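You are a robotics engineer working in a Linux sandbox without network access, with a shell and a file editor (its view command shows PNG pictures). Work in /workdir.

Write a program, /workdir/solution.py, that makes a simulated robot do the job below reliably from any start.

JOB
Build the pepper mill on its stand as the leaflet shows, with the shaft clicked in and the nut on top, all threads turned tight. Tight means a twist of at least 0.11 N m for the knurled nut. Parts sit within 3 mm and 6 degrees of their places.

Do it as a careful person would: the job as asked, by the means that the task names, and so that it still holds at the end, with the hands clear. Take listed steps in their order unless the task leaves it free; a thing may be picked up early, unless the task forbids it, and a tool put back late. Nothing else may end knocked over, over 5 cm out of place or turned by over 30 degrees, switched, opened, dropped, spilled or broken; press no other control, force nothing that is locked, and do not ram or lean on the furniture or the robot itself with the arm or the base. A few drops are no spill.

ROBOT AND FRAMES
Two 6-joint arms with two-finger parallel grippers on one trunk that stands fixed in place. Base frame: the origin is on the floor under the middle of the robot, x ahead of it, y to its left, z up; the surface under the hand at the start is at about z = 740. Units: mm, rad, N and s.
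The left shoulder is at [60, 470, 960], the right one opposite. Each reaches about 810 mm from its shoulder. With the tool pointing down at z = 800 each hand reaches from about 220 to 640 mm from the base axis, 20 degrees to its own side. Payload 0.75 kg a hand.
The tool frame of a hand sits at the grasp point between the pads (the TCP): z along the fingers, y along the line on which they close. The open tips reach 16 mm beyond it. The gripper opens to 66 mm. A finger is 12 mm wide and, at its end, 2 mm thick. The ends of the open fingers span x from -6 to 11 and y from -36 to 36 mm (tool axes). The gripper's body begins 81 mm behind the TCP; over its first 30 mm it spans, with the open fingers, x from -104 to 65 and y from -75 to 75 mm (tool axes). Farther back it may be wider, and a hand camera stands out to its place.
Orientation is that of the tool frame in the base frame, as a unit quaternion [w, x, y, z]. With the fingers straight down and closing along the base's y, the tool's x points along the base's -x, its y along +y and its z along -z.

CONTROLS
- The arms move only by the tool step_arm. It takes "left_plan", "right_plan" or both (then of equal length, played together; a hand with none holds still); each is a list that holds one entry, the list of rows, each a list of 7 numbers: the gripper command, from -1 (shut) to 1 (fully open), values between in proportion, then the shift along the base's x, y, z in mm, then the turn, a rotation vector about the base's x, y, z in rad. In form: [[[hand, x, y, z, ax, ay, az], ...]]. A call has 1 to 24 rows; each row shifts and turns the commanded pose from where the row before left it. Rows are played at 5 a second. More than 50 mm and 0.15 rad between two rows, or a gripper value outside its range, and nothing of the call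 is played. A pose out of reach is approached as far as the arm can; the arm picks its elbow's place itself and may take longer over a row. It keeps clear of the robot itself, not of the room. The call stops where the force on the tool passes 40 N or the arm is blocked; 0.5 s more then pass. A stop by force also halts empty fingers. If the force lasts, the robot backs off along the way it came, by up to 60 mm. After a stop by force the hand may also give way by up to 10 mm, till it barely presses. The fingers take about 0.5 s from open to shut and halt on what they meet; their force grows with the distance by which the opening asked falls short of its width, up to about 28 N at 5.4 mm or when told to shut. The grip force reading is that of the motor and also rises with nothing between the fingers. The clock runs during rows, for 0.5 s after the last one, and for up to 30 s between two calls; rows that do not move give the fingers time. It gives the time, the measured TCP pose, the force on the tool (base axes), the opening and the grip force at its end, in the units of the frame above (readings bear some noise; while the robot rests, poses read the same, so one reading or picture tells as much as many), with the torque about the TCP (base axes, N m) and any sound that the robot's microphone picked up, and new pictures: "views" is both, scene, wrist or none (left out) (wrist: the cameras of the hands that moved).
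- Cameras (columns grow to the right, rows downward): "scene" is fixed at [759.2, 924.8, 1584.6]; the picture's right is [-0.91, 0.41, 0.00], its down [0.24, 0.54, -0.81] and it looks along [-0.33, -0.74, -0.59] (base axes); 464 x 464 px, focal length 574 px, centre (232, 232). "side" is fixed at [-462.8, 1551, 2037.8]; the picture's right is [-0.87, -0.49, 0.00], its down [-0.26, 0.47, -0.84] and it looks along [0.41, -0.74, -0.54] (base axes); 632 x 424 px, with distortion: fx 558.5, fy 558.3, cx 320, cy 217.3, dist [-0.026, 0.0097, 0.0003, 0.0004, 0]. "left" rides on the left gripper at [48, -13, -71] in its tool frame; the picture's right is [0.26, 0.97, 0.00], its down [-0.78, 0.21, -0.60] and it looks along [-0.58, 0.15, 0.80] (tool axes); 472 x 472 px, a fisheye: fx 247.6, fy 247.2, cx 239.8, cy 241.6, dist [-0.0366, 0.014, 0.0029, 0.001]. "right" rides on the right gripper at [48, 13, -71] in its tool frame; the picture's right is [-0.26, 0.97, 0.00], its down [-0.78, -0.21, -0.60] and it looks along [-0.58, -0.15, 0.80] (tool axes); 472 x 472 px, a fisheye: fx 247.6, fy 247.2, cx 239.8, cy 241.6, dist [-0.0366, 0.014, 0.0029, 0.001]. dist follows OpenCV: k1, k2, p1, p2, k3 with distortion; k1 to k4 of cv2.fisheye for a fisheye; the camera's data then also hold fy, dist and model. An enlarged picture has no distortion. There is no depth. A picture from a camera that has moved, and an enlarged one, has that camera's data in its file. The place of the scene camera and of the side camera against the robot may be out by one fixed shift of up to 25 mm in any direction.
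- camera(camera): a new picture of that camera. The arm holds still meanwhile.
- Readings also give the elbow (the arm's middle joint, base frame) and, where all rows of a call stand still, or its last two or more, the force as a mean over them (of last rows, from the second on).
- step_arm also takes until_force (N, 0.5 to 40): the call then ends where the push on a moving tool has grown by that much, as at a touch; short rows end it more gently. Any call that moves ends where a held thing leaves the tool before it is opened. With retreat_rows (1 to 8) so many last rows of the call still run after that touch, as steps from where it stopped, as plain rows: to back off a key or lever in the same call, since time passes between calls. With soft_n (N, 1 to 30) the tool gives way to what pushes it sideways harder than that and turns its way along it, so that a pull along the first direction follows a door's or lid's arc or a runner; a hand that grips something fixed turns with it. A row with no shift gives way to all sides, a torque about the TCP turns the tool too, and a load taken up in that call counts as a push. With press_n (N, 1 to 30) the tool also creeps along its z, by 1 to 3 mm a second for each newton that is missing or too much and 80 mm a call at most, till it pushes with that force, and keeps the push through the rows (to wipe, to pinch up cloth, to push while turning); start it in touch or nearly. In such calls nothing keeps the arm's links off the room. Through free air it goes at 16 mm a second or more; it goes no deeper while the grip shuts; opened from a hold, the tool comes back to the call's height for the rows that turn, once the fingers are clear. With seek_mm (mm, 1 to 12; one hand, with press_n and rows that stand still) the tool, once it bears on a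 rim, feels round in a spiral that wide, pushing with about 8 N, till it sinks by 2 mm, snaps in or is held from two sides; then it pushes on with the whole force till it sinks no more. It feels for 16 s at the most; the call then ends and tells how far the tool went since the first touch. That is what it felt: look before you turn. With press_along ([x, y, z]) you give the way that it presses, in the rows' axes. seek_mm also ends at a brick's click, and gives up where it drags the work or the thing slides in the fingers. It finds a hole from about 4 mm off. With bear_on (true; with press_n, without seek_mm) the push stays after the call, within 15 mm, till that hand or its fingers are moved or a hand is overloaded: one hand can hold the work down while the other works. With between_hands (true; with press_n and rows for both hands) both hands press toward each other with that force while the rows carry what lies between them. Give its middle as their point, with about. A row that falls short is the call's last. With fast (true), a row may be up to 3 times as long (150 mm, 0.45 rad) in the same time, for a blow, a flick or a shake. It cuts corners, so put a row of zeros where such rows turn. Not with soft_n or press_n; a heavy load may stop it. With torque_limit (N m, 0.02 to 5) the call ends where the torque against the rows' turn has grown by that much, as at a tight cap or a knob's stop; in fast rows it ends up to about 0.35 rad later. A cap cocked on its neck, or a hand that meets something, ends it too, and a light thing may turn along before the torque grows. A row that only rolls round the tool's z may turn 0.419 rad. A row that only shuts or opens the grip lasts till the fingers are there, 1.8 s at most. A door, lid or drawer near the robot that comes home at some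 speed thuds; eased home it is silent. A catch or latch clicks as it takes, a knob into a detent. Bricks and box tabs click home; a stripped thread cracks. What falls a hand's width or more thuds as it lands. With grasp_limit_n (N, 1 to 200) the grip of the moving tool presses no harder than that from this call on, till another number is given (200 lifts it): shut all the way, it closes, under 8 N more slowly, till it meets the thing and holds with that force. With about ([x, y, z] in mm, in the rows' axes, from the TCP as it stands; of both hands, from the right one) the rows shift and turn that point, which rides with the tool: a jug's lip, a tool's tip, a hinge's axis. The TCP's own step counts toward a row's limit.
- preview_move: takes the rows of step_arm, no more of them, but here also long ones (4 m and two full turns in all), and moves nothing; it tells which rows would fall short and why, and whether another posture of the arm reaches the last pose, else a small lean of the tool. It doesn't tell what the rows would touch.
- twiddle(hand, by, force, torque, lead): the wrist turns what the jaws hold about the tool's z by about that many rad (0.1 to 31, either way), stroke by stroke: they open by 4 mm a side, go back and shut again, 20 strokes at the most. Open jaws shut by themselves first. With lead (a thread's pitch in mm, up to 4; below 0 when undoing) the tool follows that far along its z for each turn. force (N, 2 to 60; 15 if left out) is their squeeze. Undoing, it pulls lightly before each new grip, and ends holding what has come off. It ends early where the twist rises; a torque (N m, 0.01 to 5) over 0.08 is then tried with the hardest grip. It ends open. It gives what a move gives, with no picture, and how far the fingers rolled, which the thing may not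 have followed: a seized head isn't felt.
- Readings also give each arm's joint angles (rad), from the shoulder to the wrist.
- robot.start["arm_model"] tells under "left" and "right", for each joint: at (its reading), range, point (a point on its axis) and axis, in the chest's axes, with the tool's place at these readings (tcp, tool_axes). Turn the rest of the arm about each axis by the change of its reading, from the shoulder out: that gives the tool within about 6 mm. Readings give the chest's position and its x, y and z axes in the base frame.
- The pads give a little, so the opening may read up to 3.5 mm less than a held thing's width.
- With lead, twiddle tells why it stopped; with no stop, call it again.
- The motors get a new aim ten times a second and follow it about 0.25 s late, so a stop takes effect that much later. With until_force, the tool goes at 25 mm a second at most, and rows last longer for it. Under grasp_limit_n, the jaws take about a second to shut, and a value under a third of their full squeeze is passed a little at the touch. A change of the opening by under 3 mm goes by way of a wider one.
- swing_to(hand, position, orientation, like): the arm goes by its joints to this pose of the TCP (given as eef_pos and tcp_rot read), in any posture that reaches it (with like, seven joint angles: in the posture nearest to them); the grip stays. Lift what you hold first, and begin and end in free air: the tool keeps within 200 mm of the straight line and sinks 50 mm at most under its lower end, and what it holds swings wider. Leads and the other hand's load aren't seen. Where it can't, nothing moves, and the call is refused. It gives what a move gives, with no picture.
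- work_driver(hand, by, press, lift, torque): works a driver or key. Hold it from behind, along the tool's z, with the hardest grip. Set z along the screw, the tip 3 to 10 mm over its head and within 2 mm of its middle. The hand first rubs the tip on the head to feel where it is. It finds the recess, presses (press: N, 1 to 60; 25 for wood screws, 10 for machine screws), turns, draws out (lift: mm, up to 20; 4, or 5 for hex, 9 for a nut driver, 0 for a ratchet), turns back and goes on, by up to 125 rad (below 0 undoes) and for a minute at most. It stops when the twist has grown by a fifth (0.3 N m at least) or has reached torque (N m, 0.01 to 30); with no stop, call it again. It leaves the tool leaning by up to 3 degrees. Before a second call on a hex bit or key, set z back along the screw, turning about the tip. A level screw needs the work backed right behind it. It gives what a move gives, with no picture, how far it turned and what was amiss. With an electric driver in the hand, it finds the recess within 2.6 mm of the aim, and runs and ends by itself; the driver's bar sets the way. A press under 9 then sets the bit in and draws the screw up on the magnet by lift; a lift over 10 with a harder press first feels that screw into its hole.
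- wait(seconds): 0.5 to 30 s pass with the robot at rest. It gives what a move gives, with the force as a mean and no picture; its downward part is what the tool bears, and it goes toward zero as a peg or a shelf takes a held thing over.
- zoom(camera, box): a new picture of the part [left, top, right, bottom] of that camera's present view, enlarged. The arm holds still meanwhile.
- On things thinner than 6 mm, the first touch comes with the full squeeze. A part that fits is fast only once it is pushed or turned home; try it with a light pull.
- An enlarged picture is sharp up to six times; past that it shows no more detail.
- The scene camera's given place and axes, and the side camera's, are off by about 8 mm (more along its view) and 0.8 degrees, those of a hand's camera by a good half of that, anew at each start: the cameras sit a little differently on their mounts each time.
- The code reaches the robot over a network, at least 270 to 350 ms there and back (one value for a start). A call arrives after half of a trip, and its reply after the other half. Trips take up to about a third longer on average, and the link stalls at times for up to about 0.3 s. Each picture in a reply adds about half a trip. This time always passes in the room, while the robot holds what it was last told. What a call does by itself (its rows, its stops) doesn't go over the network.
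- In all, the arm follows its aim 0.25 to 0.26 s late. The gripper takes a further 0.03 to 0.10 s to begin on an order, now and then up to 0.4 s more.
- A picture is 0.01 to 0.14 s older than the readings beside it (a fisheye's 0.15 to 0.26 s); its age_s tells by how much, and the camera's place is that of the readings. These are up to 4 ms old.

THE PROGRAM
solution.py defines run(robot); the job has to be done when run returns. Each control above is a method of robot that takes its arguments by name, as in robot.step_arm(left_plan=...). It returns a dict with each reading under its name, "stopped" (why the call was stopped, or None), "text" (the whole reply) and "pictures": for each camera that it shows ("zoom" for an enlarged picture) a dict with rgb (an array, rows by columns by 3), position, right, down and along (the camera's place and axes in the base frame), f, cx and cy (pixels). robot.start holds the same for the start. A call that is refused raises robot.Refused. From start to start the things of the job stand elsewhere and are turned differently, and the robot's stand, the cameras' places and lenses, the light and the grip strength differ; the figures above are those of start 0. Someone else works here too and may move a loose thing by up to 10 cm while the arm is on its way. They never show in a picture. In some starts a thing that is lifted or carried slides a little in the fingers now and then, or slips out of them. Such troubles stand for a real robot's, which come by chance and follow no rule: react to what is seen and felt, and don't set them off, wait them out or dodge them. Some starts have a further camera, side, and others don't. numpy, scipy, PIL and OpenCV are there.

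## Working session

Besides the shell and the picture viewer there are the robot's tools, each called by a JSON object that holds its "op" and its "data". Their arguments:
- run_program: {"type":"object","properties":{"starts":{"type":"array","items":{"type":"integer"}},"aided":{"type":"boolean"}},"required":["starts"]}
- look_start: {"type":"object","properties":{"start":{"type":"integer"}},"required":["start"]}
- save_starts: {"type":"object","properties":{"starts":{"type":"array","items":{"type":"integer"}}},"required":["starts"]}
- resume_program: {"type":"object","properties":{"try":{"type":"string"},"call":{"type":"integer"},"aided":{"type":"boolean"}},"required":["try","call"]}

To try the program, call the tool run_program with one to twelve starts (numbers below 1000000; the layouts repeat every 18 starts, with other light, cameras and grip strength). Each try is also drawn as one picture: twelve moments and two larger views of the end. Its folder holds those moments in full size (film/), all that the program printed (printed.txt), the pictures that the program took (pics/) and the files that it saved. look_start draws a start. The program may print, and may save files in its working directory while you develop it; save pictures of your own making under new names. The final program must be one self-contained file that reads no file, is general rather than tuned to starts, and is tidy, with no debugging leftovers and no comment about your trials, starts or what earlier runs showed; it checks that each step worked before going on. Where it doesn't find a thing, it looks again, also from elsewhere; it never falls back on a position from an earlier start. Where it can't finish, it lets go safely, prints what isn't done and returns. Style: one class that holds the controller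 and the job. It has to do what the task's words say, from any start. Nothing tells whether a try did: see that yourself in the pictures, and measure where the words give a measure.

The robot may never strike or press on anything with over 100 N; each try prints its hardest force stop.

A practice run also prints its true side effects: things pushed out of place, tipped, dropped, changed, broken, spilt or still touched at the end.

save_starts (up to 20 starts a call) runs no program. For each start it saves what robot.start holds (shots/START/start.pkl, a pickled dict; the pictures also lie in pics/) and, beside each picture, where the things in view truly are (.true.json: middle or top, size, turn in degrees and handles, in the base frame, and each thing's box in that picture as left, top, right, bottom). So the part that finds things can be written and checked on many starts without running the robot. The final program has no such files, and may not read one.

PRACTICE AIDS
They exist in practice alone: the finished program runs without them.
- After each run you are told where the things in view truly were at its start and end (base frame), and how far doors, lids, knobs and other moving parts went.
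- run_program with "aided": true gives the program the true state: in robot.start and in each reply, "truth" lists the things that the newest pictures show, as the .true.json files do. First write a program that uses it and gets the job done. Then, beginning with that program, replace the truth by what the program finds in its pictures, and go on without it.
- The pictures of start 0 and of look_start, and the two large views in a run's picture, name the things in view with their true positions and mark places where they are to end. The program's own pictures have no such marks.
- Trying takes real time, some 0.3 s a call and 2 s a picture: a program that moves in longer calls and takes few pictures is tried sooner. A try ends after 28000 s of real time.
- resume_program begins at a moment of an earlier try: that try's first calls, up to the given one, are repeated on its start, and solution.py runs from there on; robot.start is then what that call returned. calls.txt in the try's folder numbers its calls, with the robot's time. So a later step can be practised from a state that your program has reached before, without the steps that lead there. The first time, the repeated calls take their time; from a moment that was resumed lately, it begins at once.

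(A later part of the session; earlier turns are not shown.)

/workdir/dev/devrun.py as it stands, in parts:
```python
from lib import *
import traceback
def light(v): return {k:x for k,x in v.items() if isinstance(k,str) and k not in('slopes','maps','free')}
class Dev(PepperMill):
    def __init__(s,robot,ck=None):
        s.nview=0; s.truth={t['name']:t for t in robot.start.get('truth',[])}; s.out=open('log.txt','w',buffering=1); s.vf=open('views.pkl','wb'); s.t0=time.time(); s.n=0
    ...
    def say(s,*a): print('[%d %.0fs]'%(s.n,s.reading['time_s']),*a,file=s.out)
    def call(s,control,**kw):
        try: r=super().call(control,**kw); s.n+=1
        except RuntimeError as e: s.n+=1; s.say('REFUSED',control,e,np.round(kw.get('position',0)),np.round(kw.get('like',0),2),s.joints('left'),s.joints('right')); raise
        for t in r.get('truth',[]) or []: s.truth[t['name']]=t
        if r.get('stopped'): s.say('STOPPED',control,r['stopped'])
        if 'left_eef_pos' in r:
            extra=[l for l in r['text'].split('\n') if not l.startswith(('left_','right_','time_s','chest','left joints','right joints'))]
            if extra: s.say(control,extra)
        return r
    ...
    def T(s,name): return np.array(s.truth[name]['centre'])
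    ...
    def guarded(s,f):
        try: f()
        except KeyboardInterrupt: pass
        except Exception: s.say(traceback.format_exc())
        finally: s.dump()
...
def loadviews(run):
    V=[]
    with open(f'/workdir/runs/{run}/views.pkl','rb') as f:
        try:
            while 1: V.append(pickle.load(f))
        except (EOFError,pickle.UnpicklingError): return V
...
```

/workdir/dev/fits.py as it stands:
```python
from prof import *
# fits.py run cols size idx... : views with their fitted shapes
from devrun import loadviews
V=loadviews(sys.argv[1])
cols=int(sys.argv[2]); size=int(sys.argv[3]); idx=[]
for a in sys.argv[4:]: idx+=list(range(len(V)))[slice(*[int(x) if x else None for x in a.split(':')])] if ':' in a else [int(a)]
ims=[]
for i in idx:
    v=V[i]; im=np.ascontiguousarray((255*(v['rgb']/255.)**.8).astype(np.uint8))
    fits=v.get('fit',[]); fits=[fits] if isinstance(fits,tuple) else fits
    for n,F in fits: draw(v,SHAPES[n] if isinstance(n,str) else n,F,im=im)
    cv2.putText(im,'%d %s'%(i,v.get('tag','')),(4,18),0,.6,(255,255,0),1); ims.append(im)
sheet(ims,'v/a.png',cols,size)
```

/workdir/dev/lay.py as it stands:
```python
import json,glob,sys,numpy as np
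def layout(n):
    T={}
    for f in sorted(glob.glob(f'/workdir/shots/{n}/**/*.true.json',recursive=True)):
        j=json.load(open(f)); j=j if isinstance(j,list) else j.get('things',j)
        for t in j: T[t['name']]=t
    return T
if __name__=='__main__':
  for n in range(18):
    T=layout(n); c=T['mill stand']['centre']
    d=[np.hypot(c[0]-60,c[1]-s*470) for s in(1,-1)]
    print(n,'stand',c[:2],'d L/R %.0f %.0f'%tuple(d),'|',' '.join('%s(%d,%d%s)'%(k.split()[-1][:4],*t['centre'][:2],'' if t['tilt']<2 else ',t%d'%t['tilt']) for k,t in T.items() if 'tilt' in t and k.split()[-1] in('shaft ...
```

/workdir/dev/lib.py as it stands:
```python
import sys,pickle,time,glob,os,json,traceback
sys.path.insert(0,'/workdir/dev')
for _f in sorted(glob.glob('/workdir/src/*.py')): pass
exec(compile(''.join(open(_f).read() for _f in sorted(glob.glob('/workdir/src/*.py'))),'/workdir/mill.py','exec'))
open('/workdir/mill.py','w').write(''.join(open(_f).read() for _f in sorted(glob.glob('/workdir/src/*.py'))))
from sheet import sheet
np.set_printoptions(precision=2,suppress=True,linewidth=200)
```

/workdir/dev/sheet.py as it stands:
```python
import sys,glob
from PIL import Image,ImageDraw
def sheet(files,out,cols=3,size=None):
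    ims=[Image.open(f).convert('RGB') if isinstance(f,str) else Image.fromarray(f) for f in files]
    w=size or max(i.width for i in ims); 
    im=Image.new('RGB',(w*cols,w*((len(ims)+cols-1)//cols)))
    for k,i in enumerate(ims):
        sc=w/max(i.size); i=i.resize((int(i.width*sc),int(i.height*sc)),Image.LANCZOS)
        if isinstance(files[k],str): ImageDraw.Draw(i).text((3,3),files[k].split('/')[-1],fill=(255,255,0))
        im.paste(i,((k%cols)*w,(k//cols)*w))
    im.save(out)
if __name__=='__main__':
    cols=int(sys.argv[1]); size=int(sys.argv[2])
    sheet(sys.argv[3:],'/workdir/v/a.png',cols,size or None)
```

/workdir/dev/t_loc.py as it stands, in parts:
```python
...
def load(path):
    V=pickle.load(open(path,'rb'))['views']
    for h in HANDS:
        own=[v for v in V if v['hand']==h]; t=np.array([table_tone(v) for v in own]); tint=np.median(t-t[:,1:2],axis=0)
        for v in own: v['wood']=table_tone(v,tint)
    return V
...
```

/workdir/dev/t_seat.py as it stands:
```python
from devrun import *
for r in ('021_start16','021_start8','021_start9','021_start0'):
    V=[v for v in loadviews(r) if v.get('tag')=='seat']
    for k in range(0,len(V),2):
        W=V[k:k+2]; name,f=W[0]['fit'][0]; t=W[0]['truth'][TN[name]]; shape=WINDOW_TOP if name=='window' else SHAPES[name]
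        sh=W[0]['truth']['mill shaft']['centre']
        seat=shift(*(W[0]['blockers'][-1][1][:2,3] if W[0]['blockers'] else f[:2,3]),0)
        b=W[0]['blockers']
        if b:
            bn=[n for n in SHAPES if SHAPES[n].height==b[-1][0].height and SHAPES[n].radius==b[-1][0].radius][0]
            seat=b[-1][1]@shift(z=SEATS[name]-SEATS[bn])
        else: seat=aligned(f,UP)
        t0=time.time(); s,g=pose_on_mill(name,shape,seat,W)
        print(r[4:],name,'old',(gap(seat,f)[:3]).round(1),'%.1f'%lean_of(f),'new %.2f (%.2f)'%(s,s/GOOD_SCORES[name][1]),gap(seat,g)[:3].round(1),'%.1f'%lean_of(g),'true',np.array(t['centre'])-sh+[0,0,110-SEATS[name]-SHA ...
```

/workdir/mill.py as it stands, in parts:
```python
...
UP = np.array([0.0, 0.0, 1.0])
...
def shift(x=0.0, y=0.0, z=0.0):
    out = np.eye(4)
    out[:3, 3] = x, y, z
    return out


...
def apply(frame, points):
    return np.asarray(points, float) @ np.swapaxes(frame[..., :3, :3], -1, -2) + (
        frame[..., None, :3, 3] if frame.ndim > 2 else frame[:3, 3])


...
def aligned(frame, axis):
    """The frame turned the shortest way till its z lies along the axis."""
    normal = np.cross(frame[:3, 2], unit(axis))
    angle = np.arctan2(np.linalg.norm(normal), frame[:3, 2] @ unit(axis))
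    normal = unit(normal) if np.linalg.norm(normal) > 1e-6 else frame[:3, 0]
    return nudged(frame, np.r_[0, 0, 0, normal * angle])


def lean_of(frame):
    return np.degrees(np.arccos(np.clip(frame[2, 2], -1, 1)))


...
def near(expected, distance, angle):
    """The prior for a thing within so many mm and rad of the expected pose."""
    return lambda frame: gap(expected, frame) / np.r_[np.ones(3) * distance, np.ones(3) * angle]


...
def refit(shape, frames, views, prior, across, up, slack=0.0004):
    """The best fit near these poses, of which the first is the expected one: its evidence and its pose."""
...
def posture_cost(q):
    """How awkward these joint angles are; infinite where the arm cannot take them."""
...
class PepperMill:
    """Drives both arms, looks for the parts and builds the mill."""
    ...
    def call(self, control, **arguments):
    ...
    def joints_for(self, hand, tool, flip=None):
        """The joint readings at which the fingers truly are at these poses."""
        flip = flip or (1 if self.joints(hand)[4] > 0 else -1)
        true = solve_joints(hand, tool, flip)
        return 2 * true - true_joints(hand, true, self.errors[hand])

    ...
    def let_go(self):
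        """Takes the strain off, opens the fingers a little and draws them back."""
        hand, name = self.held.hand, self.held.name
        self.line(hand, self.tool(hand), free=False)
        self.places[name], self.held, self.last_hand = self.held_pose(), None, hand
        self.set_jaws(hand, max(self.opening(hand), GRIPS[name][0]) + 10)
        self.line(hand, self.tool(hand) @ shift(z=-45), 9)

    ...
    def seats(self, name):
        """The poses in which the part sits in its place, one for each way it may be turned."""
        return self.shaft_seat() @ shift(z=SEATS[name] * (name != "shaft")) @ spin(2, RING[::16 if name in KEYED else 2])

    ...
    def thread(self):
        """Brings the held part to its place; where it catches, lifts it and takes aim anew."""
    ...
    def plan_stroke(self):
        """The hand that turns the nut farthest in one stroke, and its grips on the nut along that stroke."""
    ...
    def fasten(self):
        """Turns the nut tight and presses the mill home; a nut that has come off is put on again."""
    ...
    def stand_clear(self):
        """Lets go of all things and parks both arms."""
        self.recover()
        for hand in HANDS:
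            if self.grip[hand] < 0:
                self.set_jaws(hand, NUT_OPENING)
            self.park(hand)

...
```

```bash
cd /workdir; sed -i 's/if SHAPES\[n\].height==b\[-1\]\[0\].height and/if abs(SHAPES[n].height-b[-1][0].height)<1.1 and/' dev/t_seat.py; python3 dev/t_seat.py
cat > dev/t_nut2.py <<'E'
from devrun import *
from lay import layout
S=pickle.load(open('runs/021_start16/held_nut.ck','rb')); d=PepperMill.__new__(PepperMill); d.__dict__.update(S)
d.errors={h:np.zeros(17) for h in HANDS}; d.ground.levels[:]=TABLE; d.ground.boards=[]
for n in range(18):
    c=layout(n)['mill stand']['centre']
    mv=shift(*(np.r_[c[:2],740]-d.places['stand'][:3,3])); d.places={k:mv@v for k,v in d.places.items()}
    h,g=d.plan_stroke(); q=d.joints_for(h,d.seats('nut')[0]@g,1); print(n,h,len(g),round(180-lean_of(g[0])),posture_cost(q).max().round(1),end=' | ')
E
python3 dev/t_nut2.py
```

```text
start16 ring old [0. 0. 0.] 0.3 new 0.27 (0.70) [-0.1  0.1 -0.1] 0.6 true [0. 0. 0.] 1 0.6s
start16 spring old [ 0.6  1.4 -1. ] 2.2 new 0.25 (1.01) [ 0.3  1.1 -0.6] 1.5 true [0.   0.   0.85] 0 0.5s
start16 foot old [ 1.1 -1.8 -1.1] 0.2 new 0.18 (0.54) [ 1.1 -1.8 -1.4] 0.7 true [1.  1.  0.5] 0 1.1s
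start16 band old [ 1.  -0.9 -0.6] 2.6 new 0.22 (0.67) [ 1.2 -1.2 -0.8] 0.3 true [1.  1.  0.5] 0 1.2s
start16 waist old [ 2.4  3.2 -0.2] 0.3 new 0.28 (0.90) [ 2.4  3.2 -0.2] 0.3 true [3. 2. 0.] 0 0.9s
start16 window old [ 3.4  0.2 -2. ] 0.5 new 0.19 (0.85) [ 3.4  0.3 -1.8] 0.4 true [ 2.   2.  -0.5] 0 0.7s
start16 shoulder old [ 1.9  1.7 -0.9] 0.3 new 0.35 (1.18) [ 1.9  1.7 -0.9] 0.3 true [1. 1. 0.] 0 0.7s
start16 bush old [-0.1  1.5 -0.6] 0.3 new 0.29 (0.89) [-0.1  1.5 -0.6] 0.3 true [1. 0. 0.] 0 0.6s
start16 plate old [0.4 0.2 0.6] 0.3 new 0.32 (0.97) [0.9 0.4 0.3] 0.2 true [1. 0. 0.] 0 0.5s
start16 head old [1.3 0.2 0.7] 1.0 new 0.23 (0.81) [1.3 0.2 0.7] 1.0 true [0. 0. 0.] 0 0.6s
start8 ring old [0. 0. 0.] 0.5 new 0.21 (0.56) [ 0.  0. -0.] 0.4 true [ 0. -1.  0.] 0 0.7s
start8 spring old [0.4 1.  1. ] 1.1 new 0.22 (0.86) [ 0.4  0.8 -0.4] 1.2 true [ 0.   -1.    0.85] 0 0.5s
start8 foot old [ 1.9 -0.9 -3.1] 0.5 new 0.24 (0.71) [ 1.9 -1.  -3. ] 0.6 true [ 1.  -1.   0.5] 0 0.8s
start8 band old [-0.9  0.5 -1.2] 0.6 new 0.30 (0.91) [-0.8  0.4 -1.2] 0.4 true [ 1.  -1.   0.5] 0 0.8s
start8 waist old [-1.6  1.2 -1.6] 0.4 new 0.25 (0.81) [-1.7  1.1 -1.6] 0.5 true [0. 0. 0.] 0 0.9s
start8 window old [ 0.9 -0.5 -0.1] 4.6 new 0.17 (0.76) [ 1.3 -1.4 -2. ] 2.0 true [ 1.  -2.  -0.5] 0 0.7s
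start8 window old [ 6.5  0.1 -1.6] 1.5 new 0.10 (0.47) [-11.4  -8.5  -0.4] 2.5 true [10.   4.   1.5] 12 0.9s
start8 shoulder old [ 4.9 -6.9 -0.1] 5.7 new 0.16 (0.53) [ 2.3 -1.2  5.6] 16.9 true [ 4. -7.  4.] 20 1.1s
start9 ring old [0. 0. 0.] 0.3 new 0.32 (0.85) [-0. -0.  0.] 0.3 true [0. 0. 0.] 1 0.5s
start9 spring old [-1.6  0.3 -1. ] 1.7 new 0.26 (1.04) [-1.6 -0.  -0.1] 0.6 true [-1.    0.    0.85] 0 0.5s
start9 foot old [ 1.5 -3.8 -2.6] 1.6 new 0.28 (0.81) [ 1.3 -3.6 -2.8] 0.4 true [ 2.  -1.  -0.5] 0 0.8s
start9 band old [-0.4 -2.1 -1.7] 0.3 new 0.26 (0.79) [-0.5 -1.9 -1.4] 1.1 true [ 1.  -1.   0.5] 0 1.2s
start9 waist old [ 0.7 -2.5  0.5] 0.3 new 0.37 (1.20) [ 0.7 -2.5  0.5] 0.2 true [1. 0. 0.] 0 0.9s
start9 window old [ 1.5 -2.5 -0.8] 0.9 new 0.27 (1.23) [ 1.4 -2.2 -0.2] 0.2 true [ 2.   0.  -0.5] 0 0.6s
start0 ring old [0. 0. 0.] 0.4 new 0.33 (0.86) [-0. -0.  0.] 0.4 true [1. 0. 0.] 0 0.5s
0 right 20 42 2.4 | 1 right 41 0 1.4 | 2 right 16 42 1.1 | 3 left 17 42 1.5 | 4 left 16 46 1.2 | 5 left 11 46 1.7 | 6 right 9 46 1.6 | 7 left 24 34 1.8 | 8 right 41 0 2.6 | 9 right 41 0 1.3 | 10 left 41 0 0.5 | 11 left 19 34 1.3 | 12 left 16 46 1.2 | 13 right 15 46 1.8 | 14 left 41 0 0.6 | 15 left 21 42 1.7 | 16 left 24 34 1.6 | 17 left 16 42 0.7 | 
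```

```bash
cd /workdir; cat > solution.py <<'E'
import sys; sys.path.insert(0,'/workdir/dev')
from devrun import *
def run(robot):
    d=Dev(robot,'/workdir/runs/021_start16/held_nut.ck'); d.stop_at=None; d.held.source=np.eye(4)
    def job():
        d.thread(); d.let_go(); d.fasten(); d.stand_clear()
    d.guarded(job)
E
```

```text
(no output)
```

{"op": "resume_program", "data": {"try": "021_start16", "call": 590, "aided": true}}

```text
start 16: the program ran to its end; ended at 1365 s after 210 calls; force stops 0; side effects: none; picture: runs/028_start16/film.png
truly, at the start (base frame, mm): mill stand middle [368.0, 14.0, 751.0], turned 3.0 degrees; grinding ring middle [327.0, -141.0, 747.0], turned 155.0 degrees; mill spring middle [401.0, -143.0, 751.0], turned -105.0 degrees; mill foot middle [580.0, 216.0, 760.0], turned 16.0 degrees; mill band middle [597.0, 61.0, 749.0], turned -145.0 degrees; mill waist middle [593.0, -75.0, 765.0], turned 115.0 degrees; mill window middle [488.0, 400.0, 764.0], turned 28.0 degrees; mill shoulder middle [444.0, 251.0, 765.0], turned 67.0 degrees; guide bush middle [572.0, -522.0, 748.0], turned 6.0 degrees; drive plate middle [513.0, -296.0, 753.0], turned -134.0 degrees; mill head middle [324.0, 233.0, 763.0], turned -109.0 degrees; mill shaft middle [316.0, -482.0, 860.0], turned -160.0 degrees; knurled nut middle [439.0, -242.0, 759.0], turned 24.0 degrees; mill body board middle [455.0, 260.0, 745.0], turned -90.0 degrees; mill works board middle [396.0, -374.0, 751.0], turned -103.0 degrees
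truly, at the end (base frame, mm): mill stand middle [369.0, 15.0, 751.0], turned 3.0 degrees; grinding ring middle [369.0, 15.0, 773.0], turned 108.0 degrees; mill spring middle [368.0, 15.0, 791.0], turned 30.0 degrees; mill foot middle [370.0, 16.0, 787.0], turned -128.0 degrees; mill band middle [370.0, 16.0, 812.0], turned 157.0 degrees; mill waist middle [371.0, 17.0, 841.0], turned 159.0 degrees; mill window middle [370.0, 16.0, 875.0], turned -1.0 degrees; mill shoulder middle [369.0, 16.0, 900.0], turned 179.0 degrees; guide bush middle [369.0, 15.0, 915.0], turned 39.0 degrees; drive plate middle [368.0, 15.0, 929.0], turned 0.0 degrees; mill head middle [369.0, 15.0, 938.0], turned -50.0 degrees; mill shaft middle [369.0, 15.0, 862.0], turned 90.0 degrees; knurled nut middle [369.0, 15.0, 969.0], turned -54.0 degrees; mill works board middle [396.0, -374.0, 751.0], turned -103.0 degrees; mill body board middle [455.0, 260.0, 745.0], turned -90.0 degrees; checked napkin middle [411.0, -732.0, 755.0], its own corners [[436.0, -699.0, 741.0], [472.0, -825.0, 741.0], [437.0, -689.0, 749.0], [352.0, -637.0, 741.0]], 31% lying open
```

```bash
cd /workdir; W=260 dev/lg 028_start16
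```

```text
[595 972s] sight score 0.23 [2. 0.2 1.6 0. 0. 0.] right v [0, 1]
[596 972s] in hand nut e[3.6 -1. 1.5] lean 0.4/1 score 0.22 [-0.1 -0. 0. 0.2 0.1 0.2] right v [2]
[602 980s] above nut [0.1 -0.2 14.8 0. -0.1 0.1] F [4.7, 5.7, -2.7] o 20.6 true [1. 0. 14.] tilt 1 yaw 11.0
[603 983s] step_arm ['heard: pop']
[603 983s] lower 4 nut [-0.5 0.4 4.8 0.2 0.1 -0.2] F [1.0, 0.5, 5.8] o 20.6 true [0. 0. 4.] tilt 0 yaw 10.0
[612 996s] seat nut e[3. -1.5 0.4] lean 0.9/0 score 0.25 [-0.2 0. -0.7 0.5 -0.7 -0.] right v [3, 4]
[612 996s] CHECKPOINT put_nut real 70 cpu 3
[612 996s] stroke plan left 24 33.99999999999997
[624 1017s] nut nut e[3. -1.3 -0.1] lean 1.7/0 score 0.20 [-0.1 0.4 3.2 1.1 -1.1 -0.] left v [5, 6, 7]
[624 1017s] head head e[3. -0.3 0.8] lean 0.4/0 score 0.12 [-0.4 1.1 -0.8 0.1 0.1 0.] left v [8, 9, 10]
[640 1052s] stroke 0.0 [-0.05 0.02 0.01 0.02 0.02 0.02] strain 0.00 nut z 4.0 tilt 1 yaw -160.0 shaft [370.0, 15.0, 863.0] 1 90.0 tip-nut [-1.5 -4.6 -4.7] o 20.6 33.0
[653 1077s] stroke 0.5 [0.04 -0.01 -0.04 -0.03 -0.02 -0.02] strain 0.00 nut z 3.0 tilt 0 yaw 26.0 shaft [368.0, 14.0, 862.0] 0 90.0 tip-nut [-0.6 -3.3 -2.] o 20.6 33.1
[667 1102s] stroke 1.0 [-0.03 -0.03 -0.03 -0.02 -0.01 0.03] strain 0.00 nut z 3.0 tilt 1 yaw -149.0 shaft [370.0, 16.0, 863.0] 1 90.0 tip-nut [-1.4 -4.9 -6.3] o 20.6 33.2
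[680 1127s] stroke 1.4 [-0.05 -0.01 0.02 -0.02 0.04 -0.02] strain 0.00 nut z 3.0 tilt 1 yaw 37.0 shaft [370.0, 16.0, 863.0] 1 90.0 tip-nut [-1.5 -4.3 -9.8] o 20.6 33.2
[691 1150s] stroke 1.9 [0.01 -0.04 -0.03 -0.01 0. -0.01] strain 0.00 nut z 2.0 tilt 1 yaw -135.0 shaft [369.0, 16.0, 863.0] 1 90.0 tip-nut [-1.3 -4.5 -5.3] o 20.6 32.9
[702 1172s] stroke 2.4 [0.06 0.02 0. -0.01 0.05 0.] strain 0.00 nut z 2.0 tilt 1 yaw 53.0 shaft [370.0, 15.0, 863.0] 1 90.0 tip-nut [-1.2 -4.5 -4.3] o 20.3 33.1
[714 1196s] stroke 2.9 [0. -0.02 -0.01 -0.01 0.02 -0.01] strain 0.00 nut z 2.0 tilt 1 yaw -122.0 shaft [369.0, 15.0, 863.0] 1 90.0 tip-nut [-0.7 -4. -3.9] o 20.6 33.6
[721 1212s] step_arm ['heard: snap']
[722 1214s] step_arm ['heard: pop']
[723 1216s] step_arm ['heard: snap']
[724 1217s] step_arm ['heard: pop']
[724 1217s] stroke 3.4 [0. 0.01 0. 0.02 -0.01 0.03] strain 0.00 nut z 1.0 tilt 0 yaw 63.0 shaft [369.0, 15.0, 862.0] 0 89.0 tip-nut [-1.3 -3.9 -3.3] o 20.6 32.8
[730 1230s] step_arm ['heard: snap']
[733 1236s] step_arm ['heard: pop']
[735 1240s] stroke 3.8 [0.01 0.01 -0.01 0.02 0.03 0.02] strain 0.00 nut z 1.0 tilt 0 yaw -109.0 shaft [368.0, 15.0, 862.0] 0 89.0 tip-nut [-0.5 -4.6 -3.5] o 20.6 33.5
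[740 1251s] step_arm ['heard: snap']
[741 1253s] step_arm ['heard: pop']
[746 1262s] stroke 4.3 [0.01 -0.01 0.02 0.02 0.01 0.01] strain 0.00 nut z 0.0 tilt 1 yaw 82.0 shaft [370.0, 15.0, 863.0] 1 90.0 tip-nut [-1.1 -3.9 -2.3] o 20.6 33.2
[758 1285s] step_arm ['heard: snap']
[759 1287s] stroke 4.8 [0.02 -0.02 0.01 -0.02 -0.03 0.] strain 0.00 nut z 0.0 tilt 0 yaw -94.0 shaft [369.0, 15.0, 862.0] 0 89.0 tip-nut [-1.9 -4.8 1.] o 20.3 32.5
[766 1303s] step_arm ['heard: pop']
[769 1308s] stroke 5.3 [-0.01 -0.02 -0.03 -0.02 0.01 0.] strain 0.00 nut z 0.0 tilt 0 yaw 89.0 shaft [369.0, 15.0, 862.0] 0 90.0 tip-nut [-0.9 -4.2 -2.5] o 20.6 33.3
[773 1318s] step_arm ['heard: snap']
[776 1324s] step_arm ['heard: pop']
[778 1328s] step_arm ['heard: snap']
[779 1330s] step_arm ['heard: pop']
[779 1330s] stroke 5.8 [0.02 0.03 0.05 0.15 0.17 0.26] strain 0.45 nut z 0.0 tilt 1 yaw -55.0 shaft [370.0, 15.0, 862.0] 1 89.0 tip-nut [-0.8 -4.7 -3.6] o 20.6 33.0
[789 1345s] nut nut e[2. -1.1 -0.1] lean 2.4/0 score 0.17 [-0. 0.3 -0.9 1.8 -1.5 -0.] left v [11, 12, 13]
[789 1345s] head head e[2.4 -0.8 -1.6] lean 2.7/0 score 0.09 [1.3 0.3 -1.4 0.2 -2.7 -0.] left v [14, 15, 16]
[789 1345s] CHECKPOINT screwed0 real 1420 cpu 8
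[795 1356s] step_arm ['heard: snap']
[795 1356s] press 3 True nut z -1.0 tilt 0 yaw -54.0 shaft [369.0, 15.0, 862.0] 0 90.0 tip-nut [4.6 -5.5 11.6] o 0.0 25.9
[796 1358s] press 6 True nut z -1.0 tilt 0 yaw -54.0 shaft [369.0, 15.0, 862.0] 0 90.0 tip-nut [5.9 -6.5 11.5] o 0.0 25.8
[800 1364s] real 1457 cpu 8 mem 182
```

View /workdir/runs/028_start16/film.png

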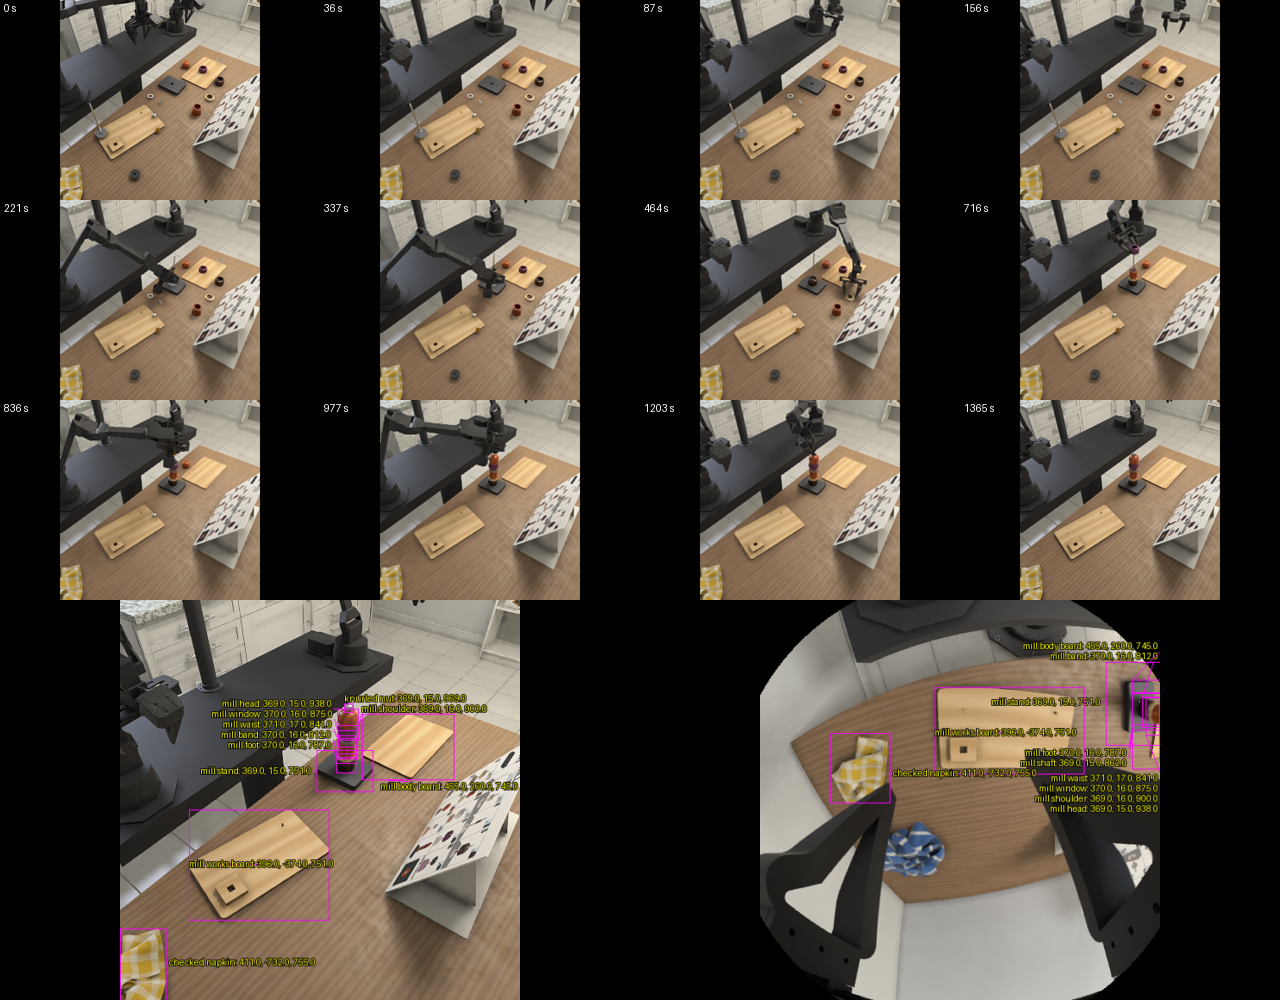

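```bash
cd /workdir; python3 dev/fits.py 028_start16 3 400 5 6 7 14 15 16
```

```text
(no output)
```

View /workdir/v/a.png

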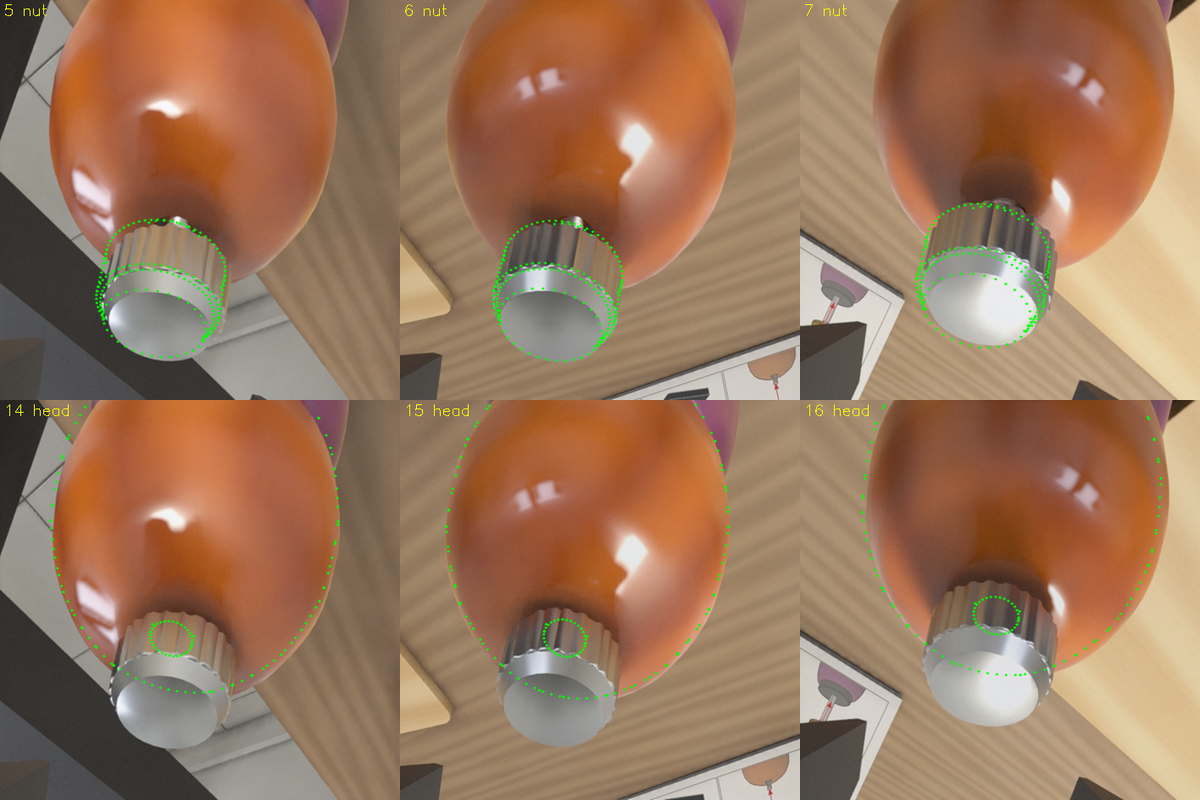

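```bash
cd /workdir; cat > dev/t_n3.py <<'E'
from devrun import *
V=loadviews('028_start16')
for ids in ((5,6,7),(11,12,13)):
  for slack in (0.0004,0.002,0.005):
    W=[dict(V[i]) for i in ids]; T=W[0]['truth']; seat=aligned(W[0]['fit'][0][1],UP); seat=shift(2,-3,0)@seat
    s,nut=refit(SHAPES['nut'],[seat],W,near(seat,5,0.005),9,6,slack)
    for v in W: v['blockers']=[(SHAPES['nut'],nut)]
    h=aligned(nut,UP)@shift(z=-48); s2,head=refit(SHAPES['head'],[h],W,near(h,(0.7,0.7,4),0.003),1,5,slack)
    print(slack,'%.2f %.2f'%(s,s2),(apply(nut,[0,0,9])-T['knurled nut']['centre']).round(1),(apply(head,[0,0,23])-T['mill head']['centre']).round(1),'gap %.1f'%(nut[2,3]-head[2,3]-46),T['knurled nut']['centre'][2]-T['mill head']['centre'][2]-32)
E
python3 dev/t_n3.py
```

```text
0.0004 0.21 0.14 [ 3.  -1.4 -0. ] [ 2.8 -0.4  0.7] gap 4.3 5.0
0.002 0.20 0.11 [ 2.7 -1.7  0. ] [ 2.4 -1.1  0.8] gap 4.3 5.0
0.005 0.20 0.10 [ 2.6 -1.8 -0.1] [ 2.5 -1.3  1. ] gap 4.0 5.0
0.0004 0.17 0.15 [ 1.9 -1.3 -0.1] [ 2.2 -0.6  0.1] gap -1.2 -1.0
0.002 0.15 0.12 [ 1.7 -1.6  0.1] [ 2.  -1.1 -0.1] gap -0.8 -1.0
0.005 0.16 0.11 [ 1.4 -1.7  0.3] [ 2.  -1.3  0.5] gap -1.2 -1.0
```

```bash
cd /workdir; python3 - <<'E'
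s=open('dev/devrun.py').read()
s=s.replace("    def call(s,control,**kw):\n","    def call(s,control,**kw):\n        if time.time()-s.t0>LIMIT[0]: s.say('TIME UP'); raise KeyboardInterrupt\n")
s=s.replace("import traceback\n","import traceback\ncv2.setNumThreads(1)\nLIMIT=[4800]\n",1)
open('dev/devrun.py','w').write(s)
E
sed -i "s#^open('/workdir/mill.py','w').*##" dev/lib.py
cat > dev/mk <<'E'
#!/bin/bash
cat /workdir/src/*.py > /workdir/mill.py
E
chmod +x dev/mk; dev/mk
cat > dev/full.py <<'E'
import sys; sys.path.insert(0,'/workdir/dev')
from devrun import *
def run(robot):
    d=Dev(robot); d.guarded(d.build)
E
cp dev/full.py solution.py; python3 -c "
import sys; sys.path.insert(0,'dev'); import devrun"; python3 -m pyflakes mill.py 2>&1 | head
```

```text
python3.13: No module named pyflakes
```

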